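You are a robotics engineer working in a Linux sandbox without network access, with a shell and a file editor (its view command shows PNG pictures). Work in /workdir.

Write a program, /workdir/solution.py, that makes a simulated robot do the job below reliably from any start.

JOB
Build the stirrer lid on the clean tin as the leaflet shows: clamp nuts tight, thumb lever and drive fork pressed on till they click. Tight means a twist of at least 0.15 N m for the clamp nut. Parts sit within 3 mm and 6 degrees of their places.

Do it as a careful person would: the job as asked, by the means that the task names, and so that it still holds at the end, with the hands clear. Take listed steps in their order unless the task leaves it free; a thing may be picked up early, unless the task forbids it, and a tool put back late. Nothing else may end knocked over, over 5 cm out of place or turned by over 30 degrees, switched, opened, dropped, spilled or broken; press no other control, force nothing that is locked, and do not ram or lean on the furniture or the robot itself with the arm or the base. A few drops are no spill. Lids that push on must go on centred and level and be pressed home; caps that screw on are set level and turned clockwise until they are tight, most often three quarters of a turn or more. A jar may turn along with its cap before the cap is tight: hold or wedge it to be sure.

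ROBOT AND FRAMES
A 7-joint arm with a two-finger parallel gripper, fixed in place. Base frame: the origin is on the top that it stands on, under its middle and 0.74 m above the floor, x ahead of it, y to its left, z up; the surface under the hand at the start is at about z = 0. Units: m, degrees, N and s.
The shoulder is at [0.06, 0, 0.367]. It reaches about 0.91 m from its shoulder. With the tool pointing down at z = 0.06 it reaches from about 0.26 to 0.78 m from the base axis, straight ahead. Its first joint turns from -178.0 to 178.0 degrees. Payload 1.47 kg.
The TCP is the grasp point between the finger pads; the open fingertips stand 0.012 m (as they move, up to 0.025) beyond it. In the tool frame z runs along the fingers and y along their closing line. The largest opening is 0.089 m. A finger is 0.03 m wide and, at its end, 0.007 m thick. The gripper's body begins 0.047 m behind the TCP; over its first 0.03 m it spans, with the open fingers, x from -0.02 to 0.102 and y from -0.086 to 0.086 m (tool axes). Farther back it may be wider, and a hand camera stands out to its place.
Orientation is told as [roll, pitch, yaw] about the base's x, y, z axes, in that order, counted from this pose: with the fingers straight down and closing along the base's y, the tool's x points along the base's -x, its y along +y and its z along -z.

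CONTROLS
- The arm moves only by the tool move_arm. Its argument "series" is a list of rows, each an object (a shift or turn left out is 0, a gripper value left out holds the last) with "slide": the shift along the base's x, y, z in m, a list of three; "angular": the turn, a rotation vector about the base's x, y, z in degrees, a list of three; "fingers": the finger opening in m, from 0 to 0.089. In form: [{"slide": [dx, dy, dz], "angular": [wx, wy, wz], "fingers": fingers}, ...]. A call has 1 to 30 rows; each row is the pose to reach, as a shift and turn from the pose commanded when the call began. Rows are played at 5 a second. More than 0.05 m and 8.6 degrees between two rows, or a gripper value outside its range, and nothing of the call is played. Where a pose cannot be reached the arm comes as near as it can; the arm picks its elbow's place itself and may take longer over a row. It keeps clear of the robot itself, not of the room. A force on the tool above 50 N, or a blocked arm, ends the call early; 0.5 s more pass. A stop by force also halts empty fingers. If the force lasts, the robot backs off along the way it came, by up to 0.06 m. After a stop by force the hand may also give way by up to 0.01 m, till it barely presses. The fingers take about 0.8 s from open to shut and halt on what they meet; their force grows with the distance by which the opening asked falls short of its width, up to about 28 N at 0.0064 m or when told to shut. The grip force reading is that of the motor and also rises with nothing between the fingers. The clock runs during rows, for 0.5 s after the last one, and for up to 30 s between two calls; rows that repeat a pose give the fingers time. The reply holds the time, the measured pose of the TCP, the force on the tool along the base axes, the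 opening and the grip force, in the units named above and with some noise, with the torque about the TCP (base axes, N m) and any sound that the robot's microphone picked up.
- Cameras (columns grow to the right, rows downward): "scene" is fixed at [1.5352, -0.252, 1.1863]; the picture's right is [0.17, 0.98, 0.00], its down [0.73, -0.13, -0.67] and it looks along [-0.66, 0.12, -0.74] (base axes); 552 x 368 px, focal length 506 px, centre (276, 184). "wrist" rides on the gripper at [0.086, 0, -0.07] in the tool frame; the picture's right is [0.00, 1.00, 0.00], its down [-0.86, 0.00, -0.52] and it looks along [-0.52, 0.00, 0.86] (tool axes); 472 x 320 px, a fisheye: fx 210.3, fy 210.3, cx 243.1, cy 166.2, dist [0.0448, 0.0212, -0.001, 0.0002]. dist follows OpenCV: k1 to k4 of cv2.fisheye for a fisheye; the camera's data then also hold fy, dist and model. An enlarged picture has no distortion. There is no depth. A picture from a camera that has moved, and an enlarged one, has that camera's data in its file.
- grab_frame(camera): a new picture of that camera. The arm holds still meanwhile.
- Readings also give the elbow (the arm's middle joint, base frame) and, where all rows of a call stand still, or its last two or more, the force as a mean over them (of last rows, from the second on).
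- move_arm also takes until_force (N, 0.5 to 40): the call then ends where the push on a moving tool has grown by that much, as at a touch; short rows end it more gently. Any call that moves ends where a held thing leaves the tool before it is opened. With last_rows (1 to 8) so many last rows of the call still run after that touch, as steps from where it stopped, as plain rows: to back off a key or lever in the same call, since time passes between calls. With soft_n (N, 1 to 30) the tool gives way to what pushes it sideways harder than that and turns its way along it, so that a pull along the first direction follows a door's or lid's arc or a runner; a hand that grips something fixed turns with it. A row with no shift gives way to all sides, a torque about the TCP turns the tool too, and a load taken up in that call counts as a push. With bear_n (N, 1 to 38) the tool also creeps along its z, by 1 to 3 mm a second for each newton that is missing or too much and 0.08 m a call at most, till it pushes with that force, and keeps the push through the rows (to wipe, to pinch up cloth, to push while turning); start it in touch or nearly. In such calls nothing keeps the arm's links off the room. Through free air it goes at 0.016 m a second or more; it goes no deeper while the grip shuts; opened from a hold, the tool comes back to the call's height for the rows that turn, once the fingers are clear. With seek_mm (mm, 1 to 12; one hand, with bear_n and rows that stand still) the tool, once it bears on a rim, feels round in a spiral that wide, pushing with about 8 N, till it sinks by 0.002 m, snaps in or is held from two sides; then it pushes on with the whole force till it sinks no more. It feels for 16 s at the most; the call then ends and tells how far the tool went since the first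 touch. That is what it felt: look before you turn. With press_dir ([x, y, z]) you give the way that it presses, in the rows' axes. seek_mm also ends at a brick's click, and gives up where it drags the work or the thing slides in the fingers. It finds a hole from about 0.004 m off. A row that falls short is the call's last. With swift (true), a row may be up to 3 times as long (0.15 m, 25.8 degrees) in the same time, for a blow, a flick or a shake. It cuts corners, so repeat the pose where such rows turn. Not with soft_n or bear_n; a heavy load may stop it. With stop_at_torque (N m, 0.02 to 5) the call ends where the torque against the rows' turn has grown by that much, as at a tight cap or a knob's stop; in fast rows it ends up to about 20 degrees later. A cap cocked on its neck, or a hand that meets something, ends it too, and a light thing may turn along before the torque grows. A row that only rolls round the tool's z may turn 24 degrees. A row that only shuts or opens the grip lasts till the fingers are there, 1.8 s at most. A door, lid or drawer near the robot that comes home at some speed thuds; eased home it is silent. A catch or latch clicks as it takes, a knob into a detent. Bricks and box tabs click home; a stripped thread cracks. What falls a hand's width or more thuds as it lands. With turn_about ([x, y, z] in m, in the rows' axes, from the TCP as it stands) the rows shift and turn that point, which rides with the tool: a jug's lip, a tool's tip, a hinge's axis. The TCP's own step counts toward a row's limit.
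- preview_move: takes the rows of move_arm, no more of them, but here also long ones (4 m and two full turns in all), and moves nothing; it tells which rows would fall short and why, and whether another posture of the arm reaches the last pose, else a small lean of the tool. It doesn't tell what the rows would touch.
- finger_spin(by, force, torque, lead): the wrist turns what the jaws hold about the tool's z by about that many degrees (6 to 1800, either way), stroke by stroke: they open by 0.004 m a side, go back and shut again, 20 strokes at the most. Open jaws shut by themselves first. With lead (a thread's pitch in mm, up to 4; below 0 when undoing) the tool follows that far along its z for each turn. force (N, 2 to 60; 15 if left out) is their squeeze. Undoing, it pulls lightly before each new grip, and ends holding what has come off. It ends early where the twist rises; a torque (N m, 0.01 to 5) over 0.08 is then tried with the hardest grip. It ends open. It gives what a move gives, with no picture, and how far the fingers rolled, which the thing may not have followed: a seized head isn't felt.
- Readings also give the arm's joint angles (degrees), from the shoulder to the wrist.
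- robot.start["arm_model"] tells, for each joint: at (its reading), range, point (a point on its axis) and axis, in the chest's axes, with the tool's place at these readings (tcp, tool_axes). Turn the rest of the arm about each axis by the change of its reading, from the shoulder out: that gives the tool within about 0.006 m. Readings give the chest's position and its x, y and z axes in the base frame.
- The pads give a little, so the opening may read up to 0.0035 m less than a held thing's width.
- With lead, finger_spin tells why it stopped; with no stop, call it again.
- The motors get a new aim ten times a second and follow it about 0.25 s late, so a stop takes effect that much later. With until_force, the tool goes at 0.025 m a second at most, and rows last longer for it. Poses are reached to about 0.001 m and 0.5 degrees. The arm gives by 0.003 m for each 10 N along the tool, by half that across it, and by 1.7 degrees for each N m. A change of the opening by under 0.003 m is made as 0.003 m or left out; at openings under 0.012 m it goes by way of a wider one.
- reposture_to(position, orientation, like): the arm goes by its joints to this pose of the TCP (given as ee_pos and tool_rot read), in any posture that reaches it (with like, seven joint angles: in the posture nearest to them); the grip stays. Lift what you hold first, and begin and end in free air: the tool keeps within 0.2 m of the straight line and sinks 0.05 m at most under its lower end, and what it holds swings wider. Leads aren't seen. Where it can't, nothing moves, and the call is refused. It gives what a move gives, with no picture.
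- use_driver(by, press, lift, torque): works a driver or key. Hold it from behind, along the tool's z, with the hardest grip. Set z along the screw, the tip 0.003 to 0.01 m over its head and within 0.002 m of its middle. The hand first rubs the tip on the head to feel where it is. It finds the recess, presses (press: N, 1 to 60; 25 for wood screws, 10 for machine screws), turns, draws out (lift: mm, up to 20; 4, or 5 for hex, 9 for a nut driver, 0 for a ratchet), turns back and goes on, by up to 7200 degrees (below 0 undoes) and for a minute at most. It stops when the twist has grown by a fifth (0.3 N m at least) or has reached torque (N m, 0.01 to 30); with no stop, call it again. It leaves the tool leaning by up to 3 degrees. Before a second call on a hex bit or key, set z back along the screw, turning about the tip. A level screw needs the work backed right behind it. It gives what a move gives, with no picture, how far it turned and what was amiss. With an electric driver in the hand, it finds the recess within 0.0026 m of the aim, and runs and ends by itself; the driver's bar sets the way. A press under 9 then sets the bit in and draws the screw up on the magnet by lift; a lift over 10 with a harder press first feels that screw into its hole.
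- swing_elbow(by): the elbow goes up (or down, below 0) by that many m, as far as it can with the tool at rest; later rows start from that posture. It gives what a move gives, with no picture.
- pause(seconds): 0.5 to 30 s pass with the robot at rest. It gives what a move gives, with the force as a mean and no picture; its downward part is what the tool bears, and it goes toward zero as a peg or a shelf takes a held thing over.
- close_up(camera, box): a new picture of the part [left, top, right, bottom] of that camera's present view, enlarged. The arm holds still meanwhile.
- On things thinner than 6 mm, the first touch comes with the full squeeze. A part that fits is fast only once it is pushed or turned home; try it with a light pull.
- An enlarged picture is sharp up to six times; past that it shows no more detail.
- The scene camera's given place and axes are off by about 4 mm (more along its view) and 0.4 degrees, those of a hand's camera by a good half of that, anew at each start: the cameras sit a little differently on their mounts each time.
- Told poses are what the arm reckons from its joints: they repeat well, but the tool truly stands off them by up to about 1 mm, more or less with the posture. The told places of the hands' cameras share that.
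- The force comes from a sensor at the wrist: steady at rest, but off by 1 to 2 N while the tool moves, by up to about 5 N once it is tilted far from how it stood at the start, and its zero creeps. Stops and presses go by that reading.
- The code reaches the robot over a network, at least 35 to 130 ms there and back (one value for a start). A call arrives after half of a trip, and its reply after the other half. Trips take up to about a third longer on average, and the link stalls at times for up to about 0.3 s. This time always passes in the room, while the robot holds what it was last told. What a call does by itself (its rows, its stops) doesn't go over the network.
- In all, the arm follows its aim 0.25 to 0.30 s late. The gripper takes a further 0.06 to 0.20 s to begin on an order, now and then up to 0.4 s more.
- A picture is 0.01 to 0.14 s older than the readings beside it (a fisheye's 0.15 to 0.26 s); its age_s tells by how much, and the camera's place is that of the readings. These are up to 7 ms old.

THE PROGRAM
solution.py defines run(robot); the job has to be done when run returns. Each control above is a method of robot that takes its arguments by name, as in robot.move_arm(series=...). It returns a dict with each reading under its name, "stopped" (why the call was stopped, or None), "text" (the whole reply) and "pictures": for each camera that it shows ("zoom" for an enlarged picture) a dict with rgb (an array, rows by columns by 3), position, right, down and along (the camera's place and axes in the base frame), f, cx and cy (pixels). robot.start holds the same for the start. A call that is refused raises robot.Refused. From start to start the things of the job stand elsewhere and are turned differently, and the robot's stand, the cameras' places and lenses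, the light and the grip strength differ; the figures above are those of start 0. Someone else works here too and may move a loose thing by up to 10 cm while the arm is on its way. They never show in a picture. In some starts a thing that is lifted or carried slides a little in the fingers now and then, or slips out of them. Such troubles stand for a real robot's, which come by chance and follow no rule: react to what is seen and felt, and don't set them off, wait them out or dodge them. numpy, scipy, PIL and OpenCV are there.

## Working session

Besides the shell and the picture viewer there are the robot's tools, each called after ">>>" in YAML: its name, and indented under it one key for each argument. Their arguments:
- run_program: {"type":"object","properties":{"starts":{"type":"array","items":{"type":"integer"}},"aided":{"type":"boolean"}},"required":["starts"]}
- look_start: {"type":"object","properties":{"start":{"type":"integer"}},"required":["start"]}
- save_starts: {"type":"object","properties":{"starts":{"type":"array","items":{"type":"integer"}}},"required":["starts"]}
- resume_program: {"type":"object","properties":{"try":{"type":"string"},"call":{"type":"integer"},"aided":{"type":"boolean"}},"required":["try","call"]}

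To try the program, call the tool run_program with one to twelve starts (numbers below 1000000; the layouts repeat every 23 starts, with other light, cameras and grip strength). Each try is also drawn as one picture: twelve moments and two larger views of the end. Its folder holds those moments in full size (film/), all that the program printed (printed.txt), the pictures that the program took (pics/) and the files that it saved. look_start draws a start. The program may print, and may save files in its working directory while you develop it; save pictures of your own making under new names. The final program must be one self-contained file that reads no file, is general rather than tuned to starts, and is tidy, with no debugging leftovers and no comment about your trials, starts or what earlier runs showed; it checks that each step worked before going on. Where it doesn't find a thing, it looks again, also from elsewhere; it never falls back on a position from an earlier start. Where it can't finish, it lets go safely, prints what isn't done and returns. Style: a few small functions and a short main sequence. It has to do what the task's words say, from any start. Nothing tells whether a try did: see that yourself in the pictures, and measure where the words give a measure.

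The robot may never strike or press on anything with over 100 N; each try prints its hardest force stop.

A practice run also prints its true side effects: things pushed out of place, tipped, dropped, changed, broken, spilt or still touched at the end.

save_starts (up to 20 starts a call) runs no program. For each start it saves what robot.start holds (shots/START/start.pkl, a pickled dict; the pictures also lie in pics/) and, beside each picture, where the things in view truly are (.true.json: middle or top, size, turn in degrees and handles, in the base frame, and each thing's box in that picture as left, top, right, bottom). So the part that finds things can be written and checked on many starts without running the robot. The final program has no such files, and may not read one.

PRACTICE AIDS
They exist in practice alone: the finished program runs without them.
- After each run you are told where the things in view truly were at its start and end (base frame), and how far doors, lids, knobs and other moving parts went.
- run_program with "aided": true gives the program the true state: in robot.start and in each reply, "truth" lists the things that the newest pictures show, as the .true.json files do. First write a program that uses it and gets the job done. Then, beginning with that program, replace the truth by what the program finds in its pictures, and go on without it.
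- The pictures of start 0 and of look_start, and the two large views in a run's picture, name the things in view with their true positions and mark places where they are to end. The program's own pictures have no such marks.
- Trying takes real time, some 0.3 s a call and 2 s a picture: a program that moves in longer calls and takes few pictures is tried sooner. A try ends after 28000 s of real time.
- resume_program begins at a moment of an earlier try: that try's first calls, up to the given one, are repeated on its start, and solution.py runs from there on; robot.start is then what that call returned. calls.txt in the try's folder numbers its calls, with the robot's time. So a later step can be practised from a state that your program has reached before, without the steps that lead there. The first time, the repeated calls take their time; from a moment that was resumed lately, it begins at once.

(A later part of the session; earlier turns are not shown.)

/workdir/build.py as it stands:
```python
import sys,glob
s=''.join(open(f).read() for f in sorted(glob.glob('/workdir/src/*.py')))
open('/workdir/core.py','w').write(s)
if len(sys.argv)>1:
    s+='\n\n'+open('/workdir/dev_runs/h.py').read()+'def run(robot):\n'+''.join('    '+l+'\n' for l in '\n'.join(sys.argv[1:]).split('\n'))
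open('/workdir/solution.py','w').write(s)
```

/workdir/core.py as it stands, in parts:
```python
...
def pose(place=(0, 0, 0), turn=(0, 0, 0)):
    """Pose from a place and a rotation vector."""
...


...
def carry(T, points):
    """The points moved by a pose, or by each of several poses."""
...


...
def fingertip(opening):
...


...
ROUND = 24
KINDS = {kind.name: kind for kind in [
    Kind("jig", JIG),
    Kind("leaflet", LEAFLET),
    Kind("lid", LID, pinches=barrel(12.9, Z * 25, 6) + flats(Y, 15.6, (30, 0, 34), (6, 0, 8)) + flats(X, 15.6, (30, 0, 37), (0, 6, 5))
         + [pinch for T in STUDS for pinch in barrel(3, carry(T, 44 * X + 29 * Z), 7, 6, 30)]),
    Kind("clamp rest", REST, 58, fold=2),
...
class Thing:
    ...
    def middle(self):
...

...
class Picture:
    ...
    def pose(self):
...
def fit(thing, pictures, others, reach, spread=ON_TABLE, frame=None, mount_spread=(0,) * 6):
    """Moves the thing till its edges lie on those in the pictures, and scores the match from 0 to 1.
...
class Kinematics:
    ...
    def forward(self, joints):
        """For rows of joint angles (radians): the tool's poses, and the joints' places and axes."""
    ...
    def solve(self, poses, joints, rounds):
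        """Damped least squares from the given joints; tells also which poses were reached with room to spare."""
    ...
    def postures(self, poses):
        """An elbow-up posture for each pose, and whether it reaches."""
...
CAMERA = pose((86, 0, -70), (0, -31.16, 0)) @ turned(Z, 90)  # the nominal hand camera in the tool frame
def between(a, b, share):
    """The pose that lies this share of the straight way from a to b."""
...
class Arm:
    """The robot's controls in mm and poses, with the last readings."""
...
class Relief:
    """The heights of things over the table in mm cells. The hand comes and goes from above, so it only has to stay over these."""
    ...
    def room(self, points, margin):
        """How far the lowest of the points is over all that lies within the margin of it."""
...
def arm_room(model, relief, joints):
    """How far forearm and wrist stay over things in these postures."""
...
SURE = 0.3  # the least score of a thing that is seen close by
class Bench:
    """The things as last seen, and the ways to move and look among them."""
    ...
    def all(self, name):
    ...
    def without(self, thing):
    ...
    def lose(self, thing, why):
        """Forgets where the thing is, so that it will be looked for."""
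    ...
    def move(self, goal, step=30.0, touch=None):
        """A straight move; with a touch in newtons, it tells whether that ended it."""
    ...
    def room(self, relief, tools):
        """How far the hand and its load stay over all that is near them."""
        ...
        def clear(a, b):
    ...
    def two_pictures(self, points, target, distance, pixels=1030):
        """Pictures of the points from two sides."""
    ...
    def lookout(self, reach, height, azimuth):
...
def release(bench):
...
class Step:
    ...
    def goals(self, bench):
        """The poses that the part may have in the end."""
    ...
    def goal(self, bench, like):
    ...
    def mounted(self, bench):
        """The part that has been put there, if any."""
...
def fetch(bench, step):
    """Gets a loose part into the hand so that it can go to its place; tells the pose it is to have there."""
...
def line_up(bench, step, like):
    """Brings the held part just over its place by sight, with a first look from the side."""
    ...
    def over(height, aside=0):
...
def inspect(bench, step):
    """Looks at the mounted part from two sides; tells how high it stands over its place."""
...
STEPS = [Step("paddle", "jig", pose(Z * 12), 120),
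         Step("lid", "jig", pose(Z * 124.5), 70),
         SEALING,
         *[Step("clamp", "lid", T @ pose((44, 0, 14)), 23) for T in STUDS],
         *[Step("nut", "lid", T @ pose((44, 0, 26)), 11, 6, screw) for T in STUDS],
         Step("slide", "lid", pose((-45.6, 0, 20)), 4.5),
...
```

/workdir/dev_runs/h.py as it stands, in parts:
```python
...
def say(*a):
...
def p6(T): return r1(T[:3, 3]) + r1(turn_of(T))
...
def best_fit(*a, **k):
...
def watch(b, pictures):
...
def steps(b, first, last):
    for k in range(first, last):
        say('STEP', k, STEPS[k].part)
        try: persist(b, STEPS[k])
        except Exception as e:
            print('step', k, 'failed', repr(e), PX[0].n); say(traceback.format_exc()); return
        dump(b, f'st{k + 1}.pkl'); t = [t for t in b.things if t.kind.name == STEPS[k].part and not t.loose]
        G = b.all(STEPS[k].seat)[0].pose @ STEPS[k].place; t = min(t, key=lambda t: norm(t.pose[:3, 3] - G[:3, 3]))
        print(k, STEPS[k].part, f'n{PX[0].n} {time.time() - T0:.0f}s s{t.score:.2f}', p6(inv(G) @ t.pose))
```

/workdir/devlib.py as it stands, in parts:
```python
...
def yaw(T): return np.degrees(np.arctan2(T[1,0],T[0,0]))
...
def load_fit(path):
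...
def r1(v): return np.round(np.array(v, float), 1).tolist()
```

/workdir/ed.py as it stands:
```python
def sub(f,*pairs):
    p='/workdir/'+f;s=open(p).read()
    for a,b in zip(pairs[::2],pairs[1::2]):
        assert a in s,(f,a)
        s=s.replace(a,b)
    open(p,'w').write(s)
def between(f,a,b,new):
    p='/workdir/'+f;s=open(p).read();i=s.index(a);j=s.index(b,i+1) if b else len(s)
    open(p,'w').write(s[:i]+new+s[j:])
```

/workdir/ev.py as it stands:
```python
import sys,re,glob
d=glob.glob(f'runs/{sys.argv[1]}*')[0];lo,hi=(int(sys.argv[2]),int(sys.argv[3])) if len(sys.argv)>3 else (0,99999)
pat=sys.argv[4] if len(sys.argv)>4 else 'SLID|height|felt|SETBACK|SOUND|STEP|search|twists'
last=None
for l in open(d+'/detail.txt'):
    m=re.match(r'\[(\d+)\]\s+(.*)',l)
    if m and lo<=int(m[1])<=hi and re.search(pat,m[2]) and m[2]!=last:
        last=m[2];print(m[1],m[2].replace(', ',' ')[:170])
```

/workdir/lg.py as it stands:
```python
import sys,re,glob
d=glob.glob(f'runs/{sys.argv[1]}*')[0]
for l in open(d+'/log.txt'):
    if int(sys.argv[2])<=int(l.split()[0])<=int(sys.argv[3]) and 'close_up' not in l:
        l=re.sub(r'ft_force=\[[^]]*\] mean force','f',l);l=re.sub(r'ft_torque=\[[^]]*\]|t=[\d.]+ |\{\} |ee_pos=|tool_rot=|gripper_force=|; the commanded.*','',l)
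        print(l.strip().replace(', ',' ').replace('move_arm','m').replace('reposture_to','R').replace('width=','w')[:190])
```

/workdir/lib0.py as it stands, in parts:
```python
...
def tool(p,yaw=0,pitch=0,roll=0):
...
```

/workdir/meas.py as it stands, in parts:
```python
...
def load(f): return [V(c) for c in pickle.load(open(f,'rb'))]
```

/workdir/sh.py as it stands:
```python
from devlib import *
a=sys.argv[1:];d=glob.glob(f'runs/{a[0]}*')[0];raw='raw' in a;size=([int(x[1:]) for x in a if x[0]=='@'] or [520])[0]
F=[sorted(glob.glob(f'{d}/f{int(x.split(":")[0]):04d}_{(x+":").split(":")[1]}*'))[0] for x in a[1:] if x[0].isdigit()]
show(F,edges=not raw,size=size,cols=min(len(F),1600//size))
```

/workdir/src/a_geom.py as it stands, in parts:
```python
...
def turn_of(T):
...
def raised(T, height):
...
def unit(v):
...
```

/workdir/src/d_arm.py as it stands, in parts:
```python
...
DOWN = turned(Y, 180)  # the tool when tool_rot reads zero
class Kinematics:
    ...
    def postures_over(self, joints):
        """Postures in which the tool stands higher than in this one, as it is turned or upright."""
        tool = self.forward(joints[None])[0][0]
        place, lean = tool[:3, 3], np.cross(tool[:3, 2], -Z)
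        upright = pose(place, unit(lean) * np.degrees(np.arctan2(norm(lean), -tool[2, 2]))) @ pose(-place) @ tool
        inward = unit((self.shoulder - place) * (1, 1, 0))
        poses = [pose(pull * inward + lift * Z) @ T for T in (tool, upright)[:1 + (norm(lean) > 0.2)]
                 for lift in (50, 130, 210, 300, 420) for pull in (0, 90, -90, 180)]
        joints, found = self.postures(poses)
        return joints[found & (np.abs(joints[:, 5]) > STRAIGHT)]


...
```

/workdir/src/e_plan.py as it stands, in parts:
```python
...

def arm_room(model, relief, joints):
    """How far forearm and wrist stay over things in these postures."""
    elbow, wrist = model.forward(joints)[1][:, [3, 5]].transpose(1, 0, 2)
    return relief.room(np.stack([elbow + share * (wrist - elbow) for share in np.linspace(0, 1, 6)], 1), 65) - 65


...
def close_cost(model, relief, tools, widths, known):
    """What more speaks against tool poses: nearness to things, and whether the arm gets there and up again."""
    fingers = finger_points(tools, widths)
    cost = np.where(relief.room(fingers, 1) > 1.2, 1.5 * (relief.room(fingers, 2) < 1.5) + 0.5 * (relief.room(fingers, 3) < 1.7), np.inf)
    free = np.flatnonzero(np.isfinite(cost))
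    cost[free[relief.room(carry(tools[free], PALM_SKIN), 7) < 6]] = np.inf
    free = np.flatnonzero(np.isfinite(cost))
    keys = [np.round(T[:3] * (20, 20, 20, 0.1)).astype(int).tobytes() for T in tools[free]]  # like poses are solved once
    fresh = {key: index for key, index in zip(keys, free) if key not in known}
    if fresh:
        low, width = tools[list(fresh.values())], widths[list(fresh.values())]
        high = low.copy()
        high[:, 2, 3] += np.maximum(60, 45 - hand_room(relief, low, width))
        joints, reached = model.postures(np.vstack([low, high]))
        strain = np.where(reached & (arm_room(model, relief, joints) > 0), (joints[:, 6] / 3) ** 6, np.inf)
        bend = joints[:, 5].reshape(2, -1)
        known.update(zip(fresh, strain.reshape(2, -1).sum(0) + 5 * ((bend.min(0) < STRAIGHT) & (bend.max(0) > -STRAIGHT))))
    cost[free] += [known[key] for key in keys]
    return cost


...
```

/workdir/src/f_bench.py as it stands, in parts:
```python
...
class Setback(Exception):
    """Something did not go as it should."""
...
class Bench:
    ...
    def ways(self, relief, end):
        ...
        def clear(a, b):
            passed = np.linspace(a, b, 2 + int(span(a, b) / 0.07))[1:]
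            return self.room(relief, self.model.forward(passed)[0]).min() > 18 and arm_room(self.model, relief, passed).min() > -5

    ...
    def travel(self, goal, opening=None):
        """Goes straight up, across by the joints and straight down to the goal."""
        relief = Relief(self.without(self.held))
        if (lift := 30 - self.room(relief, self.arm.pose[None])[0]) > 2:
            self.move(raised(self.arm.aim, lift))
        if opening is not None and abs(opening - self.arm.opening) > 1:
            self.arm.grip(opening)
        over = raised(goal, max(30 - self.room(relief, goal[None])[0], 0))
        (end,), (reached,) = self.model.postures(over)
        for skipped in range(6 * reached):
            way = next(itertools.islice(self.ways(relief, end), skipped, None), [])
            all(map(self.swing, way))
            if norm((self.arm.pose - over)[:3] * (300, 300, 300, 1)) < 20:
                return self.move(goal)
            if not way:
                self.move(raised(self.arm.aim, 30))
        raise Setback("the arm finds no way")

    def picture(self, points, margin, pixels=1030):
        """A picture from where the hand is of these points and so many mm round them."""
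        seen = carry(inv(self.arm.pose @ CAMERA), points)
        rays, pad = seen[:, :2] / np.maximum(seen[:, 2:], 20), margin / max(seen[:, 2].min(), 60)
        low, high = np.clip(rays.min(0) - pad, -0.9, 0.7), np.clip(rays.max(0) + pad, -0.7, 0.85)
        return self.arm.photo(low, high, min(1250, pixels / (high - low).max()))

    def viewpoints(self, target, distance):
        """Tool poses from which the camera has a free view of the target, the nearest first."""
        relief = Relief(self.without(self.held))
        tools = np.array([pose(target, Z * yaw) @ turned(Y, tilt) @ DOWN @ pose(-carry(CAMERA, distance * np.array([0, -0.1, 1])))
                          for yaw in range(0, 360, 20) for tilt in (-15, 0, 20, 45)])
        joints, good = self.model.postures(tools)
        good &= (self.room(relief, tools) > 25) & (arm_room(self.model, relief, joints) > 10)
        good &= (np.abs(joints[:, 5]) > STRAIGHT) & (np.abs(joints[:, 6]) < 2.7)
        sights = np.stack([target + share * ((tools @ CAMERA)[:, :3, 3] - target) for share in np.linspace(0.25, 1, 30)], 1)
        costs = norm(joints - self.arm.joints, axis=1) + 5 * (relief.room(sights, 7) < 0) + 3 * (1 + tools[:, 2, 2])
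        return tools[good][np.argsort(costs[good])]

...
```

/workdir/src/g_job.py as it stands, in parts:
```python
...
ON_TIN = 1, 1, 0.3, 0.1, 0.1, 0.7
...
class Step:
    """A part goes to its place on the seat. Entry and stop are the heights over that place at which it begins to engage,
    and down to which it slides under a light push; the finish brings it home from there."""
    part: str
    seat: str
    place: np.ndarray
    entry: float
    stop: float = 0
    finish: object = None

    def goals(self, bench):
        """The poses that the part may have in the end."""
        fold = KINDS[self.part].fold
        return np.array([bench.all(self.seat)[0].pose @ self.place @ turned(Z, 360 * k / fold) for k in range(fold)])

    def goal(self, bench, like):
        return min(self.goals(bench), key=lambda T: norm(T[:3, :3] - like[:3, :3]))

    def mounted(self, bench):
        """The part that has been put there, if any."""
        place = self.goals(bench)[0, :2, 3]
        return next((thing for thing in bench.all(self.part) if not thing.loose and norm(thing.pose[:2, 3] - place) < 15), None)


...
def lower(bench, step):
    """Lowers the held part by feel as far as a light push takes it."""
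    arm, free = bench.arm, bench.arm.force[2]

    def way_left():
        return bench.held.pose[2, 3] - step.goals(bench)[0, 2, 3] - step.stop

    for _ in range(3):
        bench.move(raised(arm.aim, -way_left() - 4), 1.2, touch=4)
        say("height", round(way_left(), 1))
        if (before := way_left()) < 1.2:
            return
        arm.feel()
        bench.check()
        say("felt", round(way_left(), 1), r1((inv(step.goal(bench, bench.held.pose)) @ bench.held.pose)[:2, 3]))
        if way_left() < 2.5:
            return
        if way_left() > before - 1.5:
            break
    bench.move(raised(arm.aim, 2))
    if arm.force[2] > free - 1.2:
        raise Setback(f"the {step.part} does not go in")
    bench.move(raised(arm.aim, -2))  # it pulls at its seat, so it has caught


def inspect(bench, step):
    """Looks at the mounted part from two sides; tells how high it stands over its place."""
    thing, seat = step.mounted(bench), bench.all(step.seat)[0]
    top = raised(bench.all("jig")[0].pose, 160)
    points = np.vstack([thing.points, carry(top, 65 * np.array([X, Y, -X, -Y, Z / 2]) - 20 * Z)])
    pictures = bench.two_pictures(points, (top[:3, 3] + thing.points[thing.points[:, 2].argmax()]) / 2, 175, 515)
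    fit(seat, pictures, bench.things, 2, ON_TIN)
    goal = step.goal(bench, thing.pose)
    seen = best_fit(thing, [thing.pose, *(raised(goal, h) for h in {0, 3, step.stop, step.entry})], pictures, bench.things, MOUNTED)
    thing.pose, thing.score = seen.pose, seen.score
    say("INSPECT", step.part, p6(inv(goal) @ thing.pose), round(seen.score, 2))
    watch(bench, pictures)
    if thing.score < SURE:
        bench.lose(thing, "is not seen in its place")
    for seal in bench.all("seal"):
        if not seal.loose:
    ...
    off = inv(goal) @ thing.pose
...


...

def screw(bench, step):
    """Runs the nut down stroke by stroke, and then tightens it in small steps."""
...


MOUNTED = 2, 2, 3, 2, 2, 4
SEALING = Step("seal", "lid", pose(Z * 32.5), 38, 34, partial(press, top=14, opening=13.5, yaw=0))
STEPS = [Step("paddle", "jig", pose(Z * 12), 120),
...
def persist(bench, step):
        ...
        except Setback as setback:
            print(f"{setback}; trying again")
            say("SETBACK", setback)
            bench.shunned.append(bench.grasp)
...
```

```bash
cd /workdir && cat > t_plan.py <<'E'
"""kinematic dry run of the whole job on stored layouts"""
from devlib import *
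import core as C
from core import *
LOGS=[];STAT=dict(swing=0,line=0,replan=0)
C.say=lambda *a:None;C.r1=r1;C.p6=lambda T:0;C.watch=lambda *a:None
def world(s):
    W=pickle.load(open(f'tmp/w{s}.pkl','rb'))[0]
    class R: start=pickle.load(open(f'shots/{s}/start.pkl','rb'))
    b=Bench(R);b.things+=[Thing(KINDS[n],T) for n,T in W]
    for t in b.things[1:]: t.pose[2,3]-=carry(t.pose,t.kind.shape.points)[:,2].min()
    b.table=cv2.convexHull(np.float32([t.middle[:2] for t in b.things[1:]]))
    setq(b.arm,b.model.postures(b.lookout(460,530,0))[0][0]);return b
def setq(a,q): a.joints=q;a.pose=a.aim=a.model.forward(q[None])[0][0]
def line(a,goal,step=30,**o):
    STAT['line']+=1;q=a.joints[None];T=a.pose;n=1+int(norm((goal-T)[:3,3])/15)
    for k in range(1,n+1): q2,ok=a.model.solve(between(T,goal,k/n)[None],q,6);q2[0,6]+=np.round((q[0,6]-q2[0,6])/6.283)*6.283;q=q2
    e=norm((a.model.forward(q)[0][0]-goal)[:3,3])
    if e>2: LOGS.append(f'line short {e:.0f} at {r1(goal[:3,3])}')
    a.joints=q[0];a.pose=a.aim=goal
def swing(a,q): STAT['swing']+=1;setq(a,q)
def grip(a,o): a.opening=max(o,WID[0]-1) if o==0 and WID[0] else o
WID=[0]
Arm.line,Arm.swing,Arm.grip=line,swing,grip
class Pic:
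    def __init__(s,e): s.eye=e
Bench.picture=lambda s,*a,**k:Pic((s.arm.pose@CAMERA)[:3,3])
C.fit=lambda t,*a,**k:1
def bf(t,*a,**k): return Thing(t.kind,t.pose,1)
C.best_fit=bf;C.see_hold=lambda *a,**k:None
_take=C.take
def take(b,t,m):
    f=lambda T:round(np.degrees(np.arccos(np.clip(-T[2,2],-1,1)))*np.sign(T[2,0]+1e-9))
    OUT.append(f'c{m.cost:.0f}t{f(t.pose@m.grasp)}/{f(m.end@m.grasp)}');WID[0]=m.width;_take(b,t,m);WID[0]=0
C.take=take;OUT=[]
def lower(b,step): b.move(step.goal(b,b.held.pose)@inv(b.hold))
C.lower=lower
def run(b,tag):
    out=[];T0=time.time();STAT.update(swing=0)
    for st in STEPS:
        OUT.clear();t0=time.time()
        try:
            fin=st.finish
            C.line_up(b,st,C.fetch(b,st));lower(b,st);b.held.loose=False;C.release(b);C.inspect(b,st)
        except Setback as e:
            OUT.append(f'!!{e} at {r1(b.arm.pose[:3,3])} q{np.degrees(b.arm.joints).round().tolist()}');b.held=None
            t=[t for t in b.all(st.part) if t.loose]
            if t and not st.mounted(b): t[0].pose=st.goals(b)[0];t[0].loose=False
            setq(b.arm,b.model.postures(b.lookout(460,530,0))[0][0])
        OUT.extend(LOGS);LOGS.clear()
        if len(OUT)>1+(st.part in('nut','fork')) or '!!' in OUT[-1] or time.time()-t0>25: out.append(st.part+' '+' '.join(OUT)+f' {time.time()-t0:.0f}s')
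    print(tag,f'{time.time()-T0:.0f}s',STAT['swing'],'; '.join(out),flush=True)
if __name__=='__main__':
    for s in map(int,sys.argv[1:]): run(world(s),s)
E
(./py t_plan.py 0 2 4 6 8 10 > tmp/p0.txt 2>&1 &) ; ./py t_plan.py 1 3 5 7 9 11 > tmp/p1.txt 2>&1; sleep 20; cat tmp/p0.txt tmp/p1.txt
```

```text
0 46s 110 nut c5t-25/65 !!the arm finds no way at [333.9, 62.5, 242.9] q[-4.0, -32.0, 1.0, 163.0, 32.0, 54.0, 70.0] 10s; nut c5t-38/52 !!the arm finds no way at [290.4, 128.2, 242.7] q[56.0, -43.0, -0.0, 173.0, -48.0, 56.0, -66.0] 7s; nut c13t-8/-8 c5t45/-46 c0t0/0 4s
2 54s 138 nut c8t-7/-8 c4t51/-39 c0t0/0 8s; nut c8t-14/-14 c4t51/-39 c0t0/0 5s
4 58s 146 nut c12t-14/-14 c4t51/-39 c0t0/0 9s; nut c13t27/27 c4t-25/65 c0t0/0 5s
6 55s 135 nut c7t-1/-1 c4t51/-39 c0t0/0 11s; nut c8t-1/-1 c4t51/-39 c0t0/0 8s; nut c7t-1/-1 c4t51/-39 c0t0/0 5s
8 47s 126 nut c9t-14/-14 c4t51/-39 c0t0/0 4s
10 41s 132 nut c8t-14/-14 c4t51/-39 c0t0/0 4s
1 52s 125 nut c7t-1/-1 c4t51/-39 c0t0/0 12s; nut c8t-14/-14 c4t51/-39 c0t0/0 9s; nut c15t12/12 !!the arm finds no way at [518.7, -3.2, 437.6] q[-8.0, -1.0, 0.0, 100.0, 14.0, 86.0, 70.0] 4s
3 51s 104 clamp c1t19/-6 !!the arm finds no way at [510.1, -127.4, 427.3] q[-23.0, -0.0, 0.0, 101.0, 15.0, 83.0, 75.0] 3s; clamp c1t19/-6 !!the arm finds no way at [520.0, 0.0, 710.0] q[0.0, 7.0, 0.0, 46.0, -0.0, 109.0, 0.0] 2s; clamp c1t19/-7 !!the arm finds no way at [520.0, 0.0, 710.0] q[0.0, 7.0, 0.0, 46.0, -0.0, 109.0, 0.0] 2s
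5 81s 157 clamp c5t-20/-20 c1t20/-6 5s; nut c5t-25/65 c3t-7/-7 c0t0/0 20s; nut c5t-25/65 c3t-7/-7 c0t0/0 15s; nut c5t-25/65 c3t-7/-7 c0t0/0 10s; nut c7t-21/-21 c4t51/-39 c3t-7/-7 c0t0/0 10s
7 59s 105 clamp c3t46/20 !!the arm finds no way at [555.9, -158.7, 428.3] q[-18.0, 8.0, 0.0, 90.0, -0.0, 81.0, -18.0] 4s; clamp c3t46/20 !!the arm finds no way at [520.0, 0.0, 710.0] q[0.0, 7.0, -0.0, 46.0, -0.0, 109.0, 0.0] 3s; nut c4t-25/65 c4t-7/-7 c0t0/0 16s; nut c8t-7/-8 c4t51/-39 c0t0/0 8s; nut !!no nut can be gripped at [590.0, -147.4, 257.6] q[-21.0, 21.0, 0.0, 102.0, 17.0, 61.0, 71.0] 1s; fork !!no fork can be gripped at [550.9, -138.0, 258.8] q[-20.0, 7.0, 0.0, 122.0, 19.0, 44.0, 107.0] 1s
9 53s 129 nut c5t-25/65 !!the arm finds no way at [507.6, 240.0, 242.9] q[19.0, 10.0, 1.0, 122.0, 34.0, 47.0, 80.0] 10s; nut c4t-51/39 c3t-7/-7 c0t0/0 14s; nut c7t-1/-1 c4t51/-39 c0t0/0 8s; nut c9t-14/-14 c4t51/-39 c0t0/0 4s
11 61s 136 clamp c6t20/20 !!the arm finds no way at [583.2, -51.3, 427.6] q[1.0, 11.0, -0.0, 87.0, -15.0, 85.0, -77.0] 4s; nut c7t-20/-21 c4t51/-39 c3t-7/-7 c0t0/0 14s; nut c8t-27/-27 c4t51/-39 c3t-7/-7 c0t0/0 9s
```

```bash
cd /workdir && cat > tmp/t.py <<'E'
from t_plan import *
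_w=Bench.ways;seen=set()
def ways(s,relief,end):
    n=0
    for w in _w(s,relief,end): n+=1;yield w
    k=tuple(end.round(2))
    if not n and k not in seen:
        seen.add(k);T=s.model.forward(end[None])[0];O=s.model.postures_over(end);U=s.model.postures_over(s.arm.joints)
        print('end',np.degrees(end).round(),r1(T[0,:3,3]),'room',s.room(relief,T),'arm',arm_room(s.model,relief,end[None]),'n',len(U),len(O), 'here',np.degrees(s.arm.joints).round(),s.room(relief,s.arm.pose[None]),arm_room(s.model,relief,s.arm.joints[None]))
Bench.ways=ways
_t=Bench.travel
def travel(s,goal,opening=None):
    try:_t(s,goal,opening)
    except Setback:
        relief=Relief(s.without(s.held));over=raised(goal,max(30-s.room(relief,goal[None])[0],0));q,ok=s.model.postures(over);print('  goal',r1(goal[:3,3]),'over',r1(over[:3,3]),np.degrees(q).round(),ok);raise
Bench.travel=travel
for s in map(int,sys.argv[1:]): run(world(s),s)
E
(./py tmp/t.py 0 3 > tmp/p0.txt 2>&1 &) ; ./py tmp/t.py 1 7 > tmp/p1.txt 2>&1; sleep 5; cut -c1-250 tmp/p0.txt tmp/p1.txt
```

```text
end [ -0.  66.   1. 142.  53. -81.  24.] [409.0, -200.9, 59.0] room [29.99999359] arm [35.39054244] n 32 37 here [  5.  12.   1. 159.  80.  25.  22.] [30.] [207.38982985]
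  goal [409.0, -200.9, 54.0] over [409.0, -200.9, 59.0] [[ -0.  66.   1. 142.  53. -81.  24.]] [ True]
end [ -3.  53.   1. 150.  47. -66.  20.] [409.1, -201.1, 61.4] room [29.99999282] arm [92.04769709] n 31 35 here [ 49.  13.  -1. 163. -99.  37.  -6.] [30.] [71.12821547]
  goal [409.1, -201.1, 56.4] over [409.1, -201.1, 61.4] [[ -3.  53.   1. 150.  47. -66.  20.]] [ True]
0 52s 110 nut c5t-25/65 !!the arm finds no way at [333.9, 62.5, 242.9] q[-4.0, -32.0, 1.0, 163.0, 32.0, 54.0, 70.0] 11s; nut c5t-38/52 !!the arm finds no way at [290.4, 128.2, 242.7] q[56.0, -43.0, -0.0, 173.0, -48.0, 56.0, -66.0] 8s; nut c13t-8/-8 c
end [ 49.  15.  -7. 170.  15. -24.   9.] [331.1, 174.3, 81.0] room [30.53012057] arm [-7.26805045] n 35 31 here [-22.   7.   0. 122.  18.  55.  67.] [30.] [215.77601591]
  goal [331.1, 174.3, 81.0] over [331.1, 174.3, 81.0] [[ 49.  15.  -7. 170.  15. -24.   9.]] [ True]
end [ 49.  15.  -7. 170.  15. -23.   9.] [333.8, 175.2, 82.0] room [30.60714997] arm [-6.48604472] n 15 31 here [  0. -16.   0. 106.  -0.  72.   0.] [391.72329207] [228.09522581]
  goal [333.8, 175.2, 82.0] over [333.8, 175.2, 82.0] [[ 49.  15.  -7. 170.  15. -23.   9.]] [ True]
end [ 48.  15.  -6. 171.  16. -24.   9.] [328.5, 173.4, 80.0] room [30.5904938] arm [-8.06079743] n 15 31 here [  0. -16.   0. 106.  -0.  72.   0.] [391.72329207] [228.09522581]
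  goal [328.5, 173.4, 80.0] over [328.5, 173.4, 80.0] [[ 48.  15.  -6. 171.  16. -24.   9.]] [ True]
3 53s 104 clamp c1t19/-6 !!the arm finds no way at [510.1, -127.4, 427.3] q[-23.0, -0.0, 0.0, 101.0, 15.0, 83.0, 75.0] 4s; clamp c1t19/-6 !!the arm finds no way at [520.0, 0.0, 710.0] q[0.0, 7.0, 0.0, 46.0, -0.0, 109.0, 0.0] 3s; clamp c1t19/-7 !!the 
end [ 16.   7.   1. 175.  27. -15.   5.] [327.1, 19.3, 79.3] room [29.99999703] arm [-59.40000314] n 35 29 here [ -7.   6.   0. 122.  17.  58.  64.] [35.97894035] [218.46553415]
  goal [327.1, 19.3, 77.3] over [327.1, 19.3, 79.3] [[ 16.   7.   1. 175.  27. -15.   5.]] [ True]
1 59s 125 nut c7t-1/-1 c4t51/-39 c0t0/0 14s; nut c8t-14/-14 c4t51/-39 c0t0/0 10s; nut c15t12/12 !!the arm finds no way at [518.7, -3.2, 437.6] q[-8.0, -1.0, 0.0, 100.0, 14.0, 86.0, 70.0] 4s
end [-17.  41.  -1. 163. -74. -48. -33.] [296.4, 156.9, 80.8] room [29.99989672] arm [143.37335695] n 16 31 here [-18.  14.   0. 112.  -0.  53. -18.] [30.] [202.92126859]
  goal [296.4, 156.9, 77.3] over [296.4, 156.9, 80.8] [[-17.  41.  -1. 163. -74. -48. -33.]] [ True]
  goal [296.4, 156.9, 77.3] over [296.4, 156.9, 80.8] [[-17.  41.  -1. 163. -74. -48. -33.]] [ True]
end [  5.  18.   0. 141.   6.  27.  20.] [442.0, 39.3, 85.3] room [31.71054626] arm [246.60720683] n 35 20 here [-35.  61.  -1. 148. -65. -76. -29.] [30.] [61.10367359]
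7 60s 105 clamp c3t46/20 !!the arm finds no way at [555.9, -158.7, 428.3] q[-18.0, 8.0, 0.0, 90.0, -0.0, 81.0, -18.0] 4s; clamp c3t46/20 !!the arm finds no way at [520.0, 0.0, 710.0] q[0.0, 7.0, -0.0, 46.0, -0.0, 109.0, 0.0] 3s; nut c4t-25/65 c4t-7/-
```

```bash
cd /workdir && cat > tmp/e1.py <<'E'
from ed import *
between('src/f_bench.py','''        (end,), (reached,) = self.model.postures(over)''','    def picture(self','''        for skipped in range(6):
            ends, reached = self.model.postures(over)
            way = next(itertools.islice(self.ways(relief, ends[0]), skipped, None), None) if reached[0] else None
            if way:
                all(map(self.swing, way))
            if norm((self.arm.pose - over)[:3] * (300, 300, 300, 1)) < 20:
                return self.move(goal)
            if not way and skipped < 3:
                self.move(raised(self.arm.aim, 25))
                over = raised(over, 25)
        raise Setback("the arm finds no way")

''')
sub('src/f_bench.py','arm_room(self.model, relief, passed).min() > -5','arm_room(self.model, relief, passed, 52).min() > 0','arm_room(self.model, relief, joints) > 10','arm_room(self.model, relief, joints) > 0')
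sub('src/e_plan.py','def arm_room(model, relief, joints):','def arm_room(model, relief, joints, margin=68):','for share in np.linspace(0, 1, 6)], 1), 65) - 65','for share in np.linspace(0, 1, 9)], 1), margin) - margin',
'''        strain = np.where(reached & (arm_room(model, relief, joints) > 0), (joints[:, 6] / 3) ** 6, np.inf)
''','''        strain = (joints[:, 6] / 3) ** 6 + (np.minimum(joints[:, 5] + 0.7, 0) / 0.45) ** 2
        strain[~reached | (arm_room(model, relief, joints) < 0)] = np.inf
''')
sub('src/d_arm.py','''        upright = pose(place, unit(lean) * np.degrees(np.arctan2(norm(lean), -tool[2, 2]))) @ pose(-place) @ tool
        inward = unit((self.shoulder - place) * (1, 1, 0))
        poses = [pose(pull * inward + lift * Z) @ T for T in (tool, upright)[:1 + (norm(lean) > 0.2)]
                 for lift in (50, 130, 210, 300, 420) for pull in (0, 90, -90, 180)]
''','''        tilt, inward = np.degrees(np.arctan2(norm(lean), -tool[2, 2])), unit((self.shoulder - place) * (1, 1, 0))
        poses = [pose(place + pull * inward + lift * Z, turn * unit(lean)) @ pose(-place) @ tool
                 for turn in np.linspace(0, tilt, 1 + round(tilt / 28)) for lift in (50, 130, 210, 300, 420) for pull in (0, 90, -90, 180)]
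''','as it is turned or upright','as it is turned or more upright')
E
./py tmp/e1.py; python3 build.py; (./py tmp/t.py 0 3 9 5 > tmp/p0.txt 2>&1 &) ; ./py tmp/t.py 1 7 11 4 > tmp/p1.txt 2>&1; sleep 25; cut -c1-450 tmp/p0.txt tmp/p1.txt
```

```text
end [ -29.   53.   -1.  133. -105.  -51.   -7.] [376.2, 78.6, 61.4] room [29.99999282] arm [85.91902239] n 31 53 here [ 49.  13.  -1. 163. -99.  37.  -6.] [30.] [76.04343609]
0 62s 143 nut c6t-38/52 c3t-7/-7 c0t0/0 17s; nut c10t1/1 c5t51/-39 c0t0/0 10s; nut c13t-8/-8 c7t45/-46 c0t0/0 4s
3 49s 116 
9 56s 138 nut c8t-1/-1 c5t-45/46 c0t0/0 8s; nut c10t-14/-14 c5t-45/46 c0t0/0 4s
5 57s 135 clamp c5t-20/-20 c1t20/-6 5s; nut c8t-21/-21 c4t51/-39 c0t0/0 4s
1 61s 145 nut c8t1/1 c5t-45/46 c0t0/0 14s; nut c9t-14/-14 c5t-45/46 c0t0/0 10s; nut c14t12/12 c5t-45/46 c0t0/0 5s
end [-18.  18.   1. 119.  19.  28. -44.] [613.8, -157.1, 222.4] room [29.99995775] arm [191.83216991] n 44 33 here [-16.  46.  -1. 161. -71. -49. -37.] [30.] [124.14099834]
end [-18.  15.   0. 118.  18.  31. -42.] [613.8, -157.1, 247.4] room [54.99995775] arm [198.40146211] n 47 31 here [-17.  40.  -1. 163. -76. -48. -31.] [55.] [146.05218527]
7 63s 112 nut c5t-38/52 c3t-7/-7 c0t0/0 20s; nut c9t6/6 c5t-45/46 c0t0/0 9s; nut !!no nut can be gripped at [589.9, -147.3, 257.6] q[-21.0, 21.0, 0.0, 102.0, 17.0, 61.0, 71.0] 1s; fork !!no fork can be gripped at [550.9, -138.0, 258.8] q[-20.0, 7.0, 0.0, 122.0, 19.0, 44.0, 107.0] 1s
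11 54s 139 nut c8t-20/-21 c4t51/-39 c0t0/0 8s; nut c9t-27/-27 c4t51/-39 c0t0/0 4s
4 60s 141 nut c8t-6/-6 c5t-45/46 c0t0/0 14s; nut c9t20/21 c5t51/-39 c0t0/0 9s; nut c10t27/27 c5t51/-39 c0t0/0 5s
```

```bash
cd /workdir && python3 ev.py 022_start1 0 9999 'INSPECT|WATCH|twists|height|felt' | cut -c1-260; grep -h WATCH runs/022_start1/detail.txt | tail -1; python3 ev.py 022_start1 100 900 'fit lid' | awk 'NR%3==0' | cut -c1-100
```

```text
108 height -1.6
117 INSPECT paddle [0.8 1.6 -1.5 -0.0 -0.1 -0.5] 0.6
117 WATCH
159 height -0.0
168 INSPECT lid [-0.4 0.1 -0.7 0.1 -0.1 -0.1] 0.56
168 WATCH
197 height 0.0
206 INSPECT seal [0.7 -0.9 34.7 1.1 -0.4 -0.4] 0.81
206 WATCH sea(1.1 z34.7 s8)
243 INSPECT seal [1.1 0.2 0.3 1.5 -0.6 -0.0] 0.78
243 WATCH sea(1.1 z0.3 s8)
291 height 22.8
292 felt -0.2 [-0.2 0.7]
301 INSPECT clamp [-0.5 0.8 0.4 1.3 -0.2 -0.2] 0.72
301 WATCH sea(0.7 z0.1 s7) cla(1.0 z0.5 y-0 s7)
335 height 0.2
344 INSPECT clamp [-0.6 0.3 0.3 1.1 -1.1 0.3] 0.72
344 WATCH sea(0.5 z-0.4 s7) cla(0.8 z0.6 y-0 s7) cla(0.7 z0.3 y0 s7)
378 height 1.2
387 INSPECT clamp [0.6 -0.5 1.0 0.9 0.1 0.2] 0.75
387 WATCH sea(0.3 z0.3 s7) cla(0.9 z0.7 y0 s7) cla(1.0 z0.8 y-0 s7) cla(0.8 z1.0 y0 s7)
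417 height 0.9
426 INSPECT clamp [0.8 -0.2 -0.1 -0.8 -0.8 -0.4] 0.73
426 WATCH sea(0.6 z0.1 s7) cla(0.6 z0.2 y-0 s8) cla(0.6 z0.4 y-1 s8) cla(1.3 z0.1 y1 s7) cla(0.8 z-0.1 y-0 s7)
486 height 0.2
495 INSPECT nut [0.5 0.3 6.1 0.9 -0.9 0.0] 0.65
495 WATCH sea(0.8 z0.1 s8) cla(0.5 z0.3 y-1 s7) cla(0.6 z0.4 y-1 s7) cla(1.0 z0.7 y-0 s7) cla(0.4 z0.7 y-0 s7) nut(0.6 z6.1 s6)
532 twists 8 [3.0 8.0 21.0 25.0]
541 INSPECT nut [0.1 -0.5 0.9 -1.4 -0.5 -0.0] 0.53
541 WATCH sea(0.9 z0.5 s8) cla(0.3 z-0.4 y4 s3) cla(0.4 z0.5 y-2 s8) cla(0.8 z0.4 y-0 s7) cla(1.2 z0.6 y5 s7) nut(0.7 z1.0 s5)
627 height 0.5
636 INSPECT nut [-0.3 -0.1 7.2 0.8 1.1 -0.2] 0.61
636 WATCH sea(0.9 z0.7 s7) cla(1.4 z2.1 y1 s6) cla(0.3 z0.3 y-1 s7) cla(0.9 z0.8 y-0 s8) cla(1.3 z0.6 y5 s7) nut(0.3 z1.9 s5) nut(0.3 z7.1 s6)
677 twists 8 [8.1 15.1 16.1 15.1 16.1 25.1 22.1]
686 INSPECT nut [0.0 -0.1 0.8 -0.4 -0.5 0.3] 0.6
686 WATCH sea(1.1 z0.5 s8) cla(0.6 z0.6 y-3 s7) cla(1.3 z-1.1 y-2 s6) cla(0.9 z0.6 y1 s7) cla(1.2 z0.4 y5 s7) nut(1.4 z1.6 s6) nut(0.2 z0.8 s6)
769 height 0.6
778 INSPECT nut [0.2 0.1 6.2 0.1 -0.7 0.2] 0.64
778 WATCH sea(0.8 z0.5 s7) cla(0.7 z0.4 y-2 s7) cla(0.6 z0.6 y-1 s7) cla(0.9 z0.3 y-0 s7) cla(0.7 z0.4 y-0 s7) nut(0.3 z1.0 s4) nut(0.4 z0.5 s6) nut(0.3 z6.2 s6)
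815 twists 8 [17.5 24.5 22.5]
824 INSPECT nut [1.5 1.5 0.8 -1.0 -1.9 0.2] 0.63
824 WATCH sea(1.4 z0.6 s8) cla(1.6 z-2.0 y3 s3) cla(2.0 z0.1 y2 s3) cla(1.8 z0.2 y0 s7) cla(1.7 z0.2 y-1 s6) nut(2.3 z0.7 s6) nut(1.1 z1.0 s6) nut(2.3 z0.7 s6)
[824] WATCH sea(1.4 z0.6 s8) cla(1.6 z-2.0 y3 s3) cla(2.0 z0.1 y2 s3) cla(1.8 z0.2 y0 s7) cla(1.7 z0.2 y-1 s6) nut(2.3 z0.7 s6) nut(1.1 z1.0 s6) nut(2.3 z0.7 s6)
136 fit lid n1 s0.66 d[-0.4 0.6 -0.0] r[-0.0 -0.6 0.0] at[699.9 2.2 27.4] hand
155 fit lid n1 s0.68 d[-0.1 -0.2 -0.0] r[0.0 -0.1 0.0] at[476.6 17.4 232.3] hand
195 fit lid n3 s0.65 d[0.0 0.0 -0.0] r[0.0 0.0 0.1] at[476.6 17.3 151.6]
279 fit lid n1 s0.58 d[0.3 -0.2 0.0] r[0.0 -0.0 -0.1] at[477.5 17.0 151.5]
301 fit lid n2 s0.61 d[0.4 0.2 0.2] r[-0.0 -0.0 0.1] at[478.0 17.3 151.8]
333 fit lid n3 s0.70 d[-0.0 0.0 -0.1] r[0.0 0.0 -0.1] at[478.3 17.2 151.7]
371 fit lid n2 s0.58 d[0.0 -0.0 0.1] r[-0.0 -0.0 -0.0] at[478.1 17.4 151.8]
405 fit lid n1 s0.56 d[0.2 0.4 0.0] r[0.0 -0.0 0.0] at[478.0 17.3 151.7]
426 fit lid n2 s0.66 d[0.2 0.1 -0.1] r[-0.0 -0.0 -0.2] at[478.2 17.3 151.7]
484 fit lid n3 s0.71 d[-0.0 0.1 0.1] r[-0.0 -0.0 0.1] at[478.0 17.2 151.9]
615 fit lid n1 s0.53 d[0.3 0.1 -0.0] r[0.0 0.0 -0.4] at[477.5 17.9 151.8]
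636 fit lid n2 s0.62 d[-0.5 -0.0 -0.2] r[0.0 0.0 0.3] at[477.1 17.8 151.6]
762 fit lid n2 s0.59 d[0.1 -0.1 0.1] r[-0.0 -0.0 -0.0] at[478.3 17.0 151.7]
824 fit lid n2 s0.39 d[-0.6 -0.0 -0.0] r[0.0 -0.0 -0.4] at[477.5 16.9 151.6]
```

```bash
cd /workdir && ./py sh.py 022_start1 824:lid 686:lid 541:lid; python3 lg.py 022_start1 808 824 | cut -c1-140
```

```text
808 m {'stop_at_torque': 0.1} rows=15 [539.6 5.9 194.9] [0.2 -0.2 50.6] f=[-0.41 2.7 1.0]  w22.1 28.0
809 m rows=1 [539.8 4.9 195.0] [-0.2 0.1 50.6] f=[-0.04 0.69 0.95]  w29.7 0.1
810 m rows=14 [539.3 5.2 195.3] [0.1 -0.2 -29.2] f=[0.01 -0.03 1.03]  w29.7 0.0
811 m rows=1 [539.4 5.2 195.3] [0.1 -0.2 -29.2] f=[0.17 0.21 1.08]  w21.6 28.0
812 m {'stop_at_torque': 0.1} rows=15 [540.1 6.0 195.3] [-0.1 -0.2 128.3] ft_force=[1.6 1.7 1.0]  w21.6 27.7 STOP stopped in row 11: the tor
813 m rows=4 [538.5 5.3 194.7] [0.1 -0.2 125.0] f=[-1.38 -1.69 1.5]  w21.6 27.6
814 m rows=4 [538.7 5.1 194.7] [0.4 -0.2 121.1] f=[-1.99 -2.91 1.71]  w21.6 27.7
815 m rows=4 [538.3 5.0 194.6] [0.2 -0.1 117.2] f=[-2.79 -1.19 2.08]  w21.6 27.8
816 m rows=1 [539.4 6.0 194.6] [0.2 -0.1 116.7] f=[-0.73 -0.29 1.11]  w28.3 0.0
817 m rows=6 [539.1 5.2 224.8] [0.2 -0.1 116.7] f=[0.03 0.4 0.93]  w28.3 0.0
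818 m rows=3 [538.7 5.1 245.4] [0.2 -0.1 116.7] f=[-0.06 0.15 1.12]  w28.3 0.1
819 R rows=0 [506.8 9.8 258.2] [0.1 0.0 119.9] ft_force=[0.0 0.1 0.8]  w28.3 0.0
820 m rows=3 [507.0 9.7 258.5] [0.1 0.0 119.9] f=[0.08 0.09 0.88]  w28.3 0.0
822 R rows=0 [501.9 -8.0 258.8] [0.0 -15.1 39.8] ft_force=[-0.1 0.4 0.4]  w28.3 0.1
823 m rows=3 [502.1 -7.8 258.3] [0.0 -15.0 40.0] f=[0.03 0.43 0.63]  w28.3 0.0
```

View /workdir/tmp/a.png

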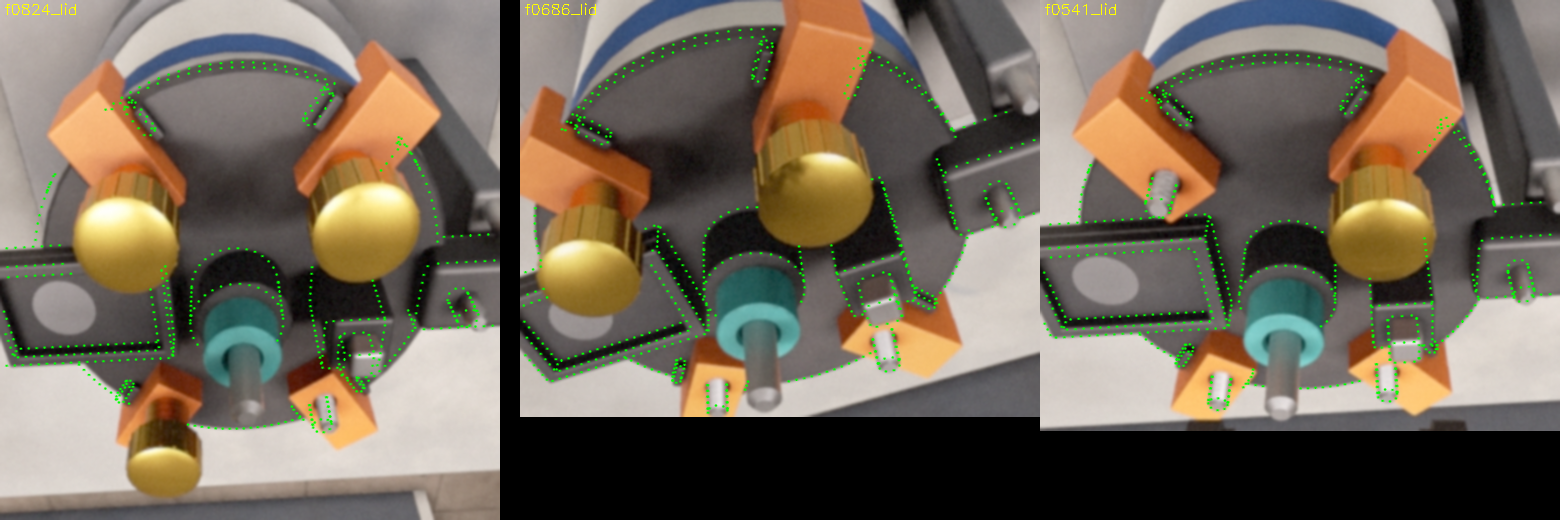

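```bash
cd /workdir && cat > tmp/t.py <<'E'
from devlib import *
from core import *
for f in sorted(glob.glob('runs/022_start1/f0[4-8]*_lid.pkl')):
    p,t,T0,oth=load_fit(f);o=[]
    for reach,sp in [(4,(3,3,0.3,.1,.1,2))]:
        u=Thing(t.kind,T0.copy());s=fit(u,[p],oth,reach,sp);o+=[r1(u.pose[:3,3]),round(yaw(u.pose),1),round(s,2)]
    print(f[-13:-8],r1(t.pose[:3,3]),round(yaw(t.pose),1),o,r1(p.eye))
E
./py tmp/t.py
```

```text
f0405 [496.5, -1.0, 125.3] 135.5 [[496.5, -1.0, 125.3], np.float64(135.4), np.float64(0.55)] [469.0, -12.0, 307.6]
f0410 [496.4, -0.9, 125.4] 135.5 [[496.4, -0.8, 125.3], np.float64(135.5), np.float64(0.57)] [492.6, -15.7, 308.2]
f0415 [496.4, -1.0, 125.4] 135.5 [[496.6, -1.0, 125.4], np.float64(135.6), np.float64(0.53)] [493.1, -15.5, 292.5]
f0426 [496.6, -1.0, 125.3] 135.3 [[496.7, -0.6, 125.5], np.float64(135.2), np.float64(0.63)] [486.4, 88.8, 325.8]
f0474 [496.5, -1.1, 125.3] 135.2 [[496.5, -1.1, 125.3], np.float64(135.2), np.float64(0.58)] [545.3, 5.2, 300.6]
f0479 [496.5, -1.1, 125.5] 135.3 [[496.3, -1.2, 125.4], np.float64(135.5), np.float64(0.53)] [534.6, 26.8, 300.2]
f0484 [496.5, -1.0, 125.6] 135.4 [[496.3, -0.9, 125.5], np.float64(135.6), np.float64(0.52)] [534.7, 28.6, 285.3]
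f0495 [496.6, -0.9, 125.6] 135.2 [[496.6, -0.6, 125.6], np.float64(135.1), np.float64(0.57)] [449.9, 110.6, 309.6]
f0541 [495.4, -0.7, 125.5] 134.7 [[495.2, -0.6, 125.6], np.float64(134.5), np.float64(0.5)] [378.6, -81.3, 306.1]
f0615 [495.6, -0.7, 125.4] 134.3 [[495.6, -0.7, 125.5], np.float64(134.0), np.float64(0.53)] [570.3, -86.0, 300.0]
f0620 [495.6, -0.8, 125.4] 134.2 [[495.6, -0.9, 125.4], np.float64(133.9), np.float64(0.47)] [573.5, -61.8, 301.0]
f0625 [495.7, -0.8, 125.5] 134.2 [[495.6, -0.7, 125.4], np.float64(134.1), np.float64(0.48)] [572.2, -61.7, 287.3]
f0636 [495.3, -0.7, 125.2] 134.5 [[495.2, -1.0, 125.4], np.float64(134.5), np.float64(0.51)] [513.9, -141.7, 308.7]
f0686 [495.9, -1.6, 125.3] 133.9 [[495.9, -1.7, 125.3], np.float64(134.1), np.float64(0.52)] [375.0, -61.6, 305.0]
f0757 [496.1, -1.7, 125.2] 133.8 [[496.2, -1.7, 125.2], np.float64(133.8), np.float64(0.55)] [625.0, -31.0, 299.4]
f0762 [496.3, -1.8, 125.3] 133.8 [[496.0, -1.7, 125.3], np.float64(133.9), np.float64(0.5)] [627.6, -6.2, 299.8]
f0767 [496.3, -1.8, 125.5] 133.8 [[496.0, -1.7, 125.4], np.float64(133.9), np.float64(0.47)] [628.3, -6.2, 285.0]
f0778 [496.0, -1.8, 125.2] 133.9 [[495.9, -1.9, 125.4], np.float64(133.9), np.float64(0.52)] [537.9, -119.2, 308.3]
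f0824 [495.3, -1.9, 125.2] 133.6 [[494.1, -0.6, 125.2], np.float64(133.6), np.float64(0.44)] [420.9, -74.1, 305.2]
```

```bash
cd /workdir && cat > tmp/e1.py <<'E'
from ed import *
between('src/g_job.py','def inspect(bench, step):','def screw(bench','''def see_lid(bench, pictures):
    """Measures anew where the lid sits in its play on the tin; what is mounted on it has gone along."""
    lid = bench.all("lid")[0]
    seen = best_fit(lid, [pose(1.5 * way) @ lid.pose for way in (0 * X, X, Y, -X, -Y)], pictures, bench.things, ON_TIN)
    say("  lid", p6(inv(lid.pose) @ seen.pose), round(seen.score, 2))
    for thing in filter(None, [step.mounted(bench) for step in STEPS if step.seat == "lid"]):
        thing.pose = seen.pose @ inv(lid.pose) @ thing.pose
    lid.pose = seen.pose


def look_at_build(bench, toward):
    """Pictures of all that is on the tin, from two sides that have a view of a point."""
    top = raised(bench.all("jig")[0].pose, 160)
    points = np.vstack([toward, carry(top, 65 * np.array([X, Y, -X, -Y, Z / 2]) - 20 * Z)])
    return bench.two_pictures(points, (top[:3, 3] + toward[toward[:, 2].argmax()]) / 2, 175, 515)


def offset(bench, step, pictures):
    """Fits the mounted part to the pictures; tells how high it stands over its place, or None if it does not sit right."""
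    thing = step.mounted(bench)
    goal = step.goal(bench, thing.pose)
    seen = best_fit(thing, [thing.pose, *(raised(goal, h) for h in {0, 3, step.stop, step.entry})], pictures, bench.things, MOUNTED)
    shift, turn, thing.score = (inv(goal) @ seen.pose)[:3, 3], turn_of(inv(goal) @ seen.pose), seen.score
    say("INSPECT", step.part, r1(shift), r1(turn), round(seen.score, 2))
    if seen.score < SURE:
        return None
    if norm(shift[:2]) > 2.7 or norm(turn[:2 if thing.kind.fold == ROUND else 3]) > 5.8 or shift[2] > step.stop + 3:
        thing.pose = seen.pose
        return None
    thing.pose = goal @ pose(shift, turn * Z)
    return shift[2]


def inspect(bench, step):
    """Looks at the mounted part, in doubt more than once; tells how high it stands over its place."""
    thing = step.mounted(bench)
    for _ in range(3):
        pictures = look_at_build(bench, thing.points)
        if step.seat == "lid":
            see_lid(bench, pictures)
        if not step.mounted(bench):
            break
        if (height := offset(bench, step, pictures)) is not None:
            watch(bench, pictures)
            if step is not SEALING and SEALING.mounted(bench):
                fit(SEALING.mounted(bench), pictures, bench.things, 2, MOUNTED)
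            return height
    if thing.score < SURE:
        bench.lose(thing, "is not seen in its place")
    thing.loose = True
    raise Setback(f"the {step.part} does not sit right")


def press(bench, step, top, opening=0, yaw=90, down_to=0):
    """Pushes straight down on the part's top with the fingertips, harder and harder, till it clicks or is that far down."""
    arm, thing, place = bench.arm, step.mounted(bench), step.goals(bench)[0]
    tools = np.array([place @ pose(Z * (top + fingertip(opening)), Z * angle) @ DOWN for angle in (yaw, yaw + 180)])
    joints, reached = bench.model.postures(tools)
    home = tools[np.argmin(np.abs(joints[:, 6]) + 9 * ~reached)]
    bench.travel(raised(home, thing.pose[2, 3] - place[2, 3] + 22), opening)
    free, clicks = arm.force, arm.clicks
    bench.move(raised(home, down_to - 3), 2, touch=4)
    while arm.clicks == clicks and (push := arm.force - free)[2] < 39:
        before = (arm.pose - home)[:3, 3]
        stopped = arm.line(pose((0.1 * push - 0.25 * before) * (1, 1, 0) - 2 * Z) @ arm.aim, 1)
        height = (arm.pose - home)[2, 3]
        say("push", r1((arm.pose - home)[:3, 3]), r1(arm.force - free))
        if stopped or height < (down_to or -4) or (opening and before[2] - 0.4 < height < 1.2):
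            break
    thing.pose = raised(step.goal(bench, thing.pose), max((arm.pose - home)[2, 3], 0))
    arm.line(raised(pose((arm.pose - home)[:3, 3]) @ home, 1))
    if opening:
        arm.grip(opening + 6)
    bench.move(raised(arm.aim, 45))


def press_seal(bench, step):
    """Shut fingertips keep the seal level till the shaft is nearly through it; the rest goes astride the shaft."""
    if step.mounted(bench).pose[2, 3] > step.goals(bench)[0, 2, 3] + 26:
        press(bench, step, 14, down_to=25)
    press(bench, step, 14, opening=12.5, yaw=0)


''')
sub('src/g_job.py','SEALING = Step("seal", "lid", pose(Z * 32.5), 38, 34, partial(press, top=14, opening=13.5, yaw=0))','SEALING = Step("seal", "lid", pose(Z * 32.5), 38, 34, press_seal, push=8)',
'    finish: object = None\n','    finish: object = None\n    push: float = 4\n','1.2, touch=4)\n        say("height"','1.2, touch=step.push)\n        say("height"')
sub('dev_runs/h.py',"        print(k, STEPS[k].part, f'n{PX[0].n} {time.time() - T0:.0f}s s{t.score:.2f}', p6(inv(G) @ t.pose))","        say('DONE', k, STEPS[k].part, f'{time.time() - T0:.0f}s', p6(inv(G) @ t.pose))\n    print('done', PX[0].n, round(time.time() - T0))")
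sub('src/g_job.py','''            print(f"{setback}; trying again")\n''','')
E
./py tmp/e1.py; python3 build.py "steps(begin(robot),0,15)"; ./py t_plan.py 8
```

```text
8 44s 128 nut c9t8/8 c5t-45/46 c0t0/0 3s
```

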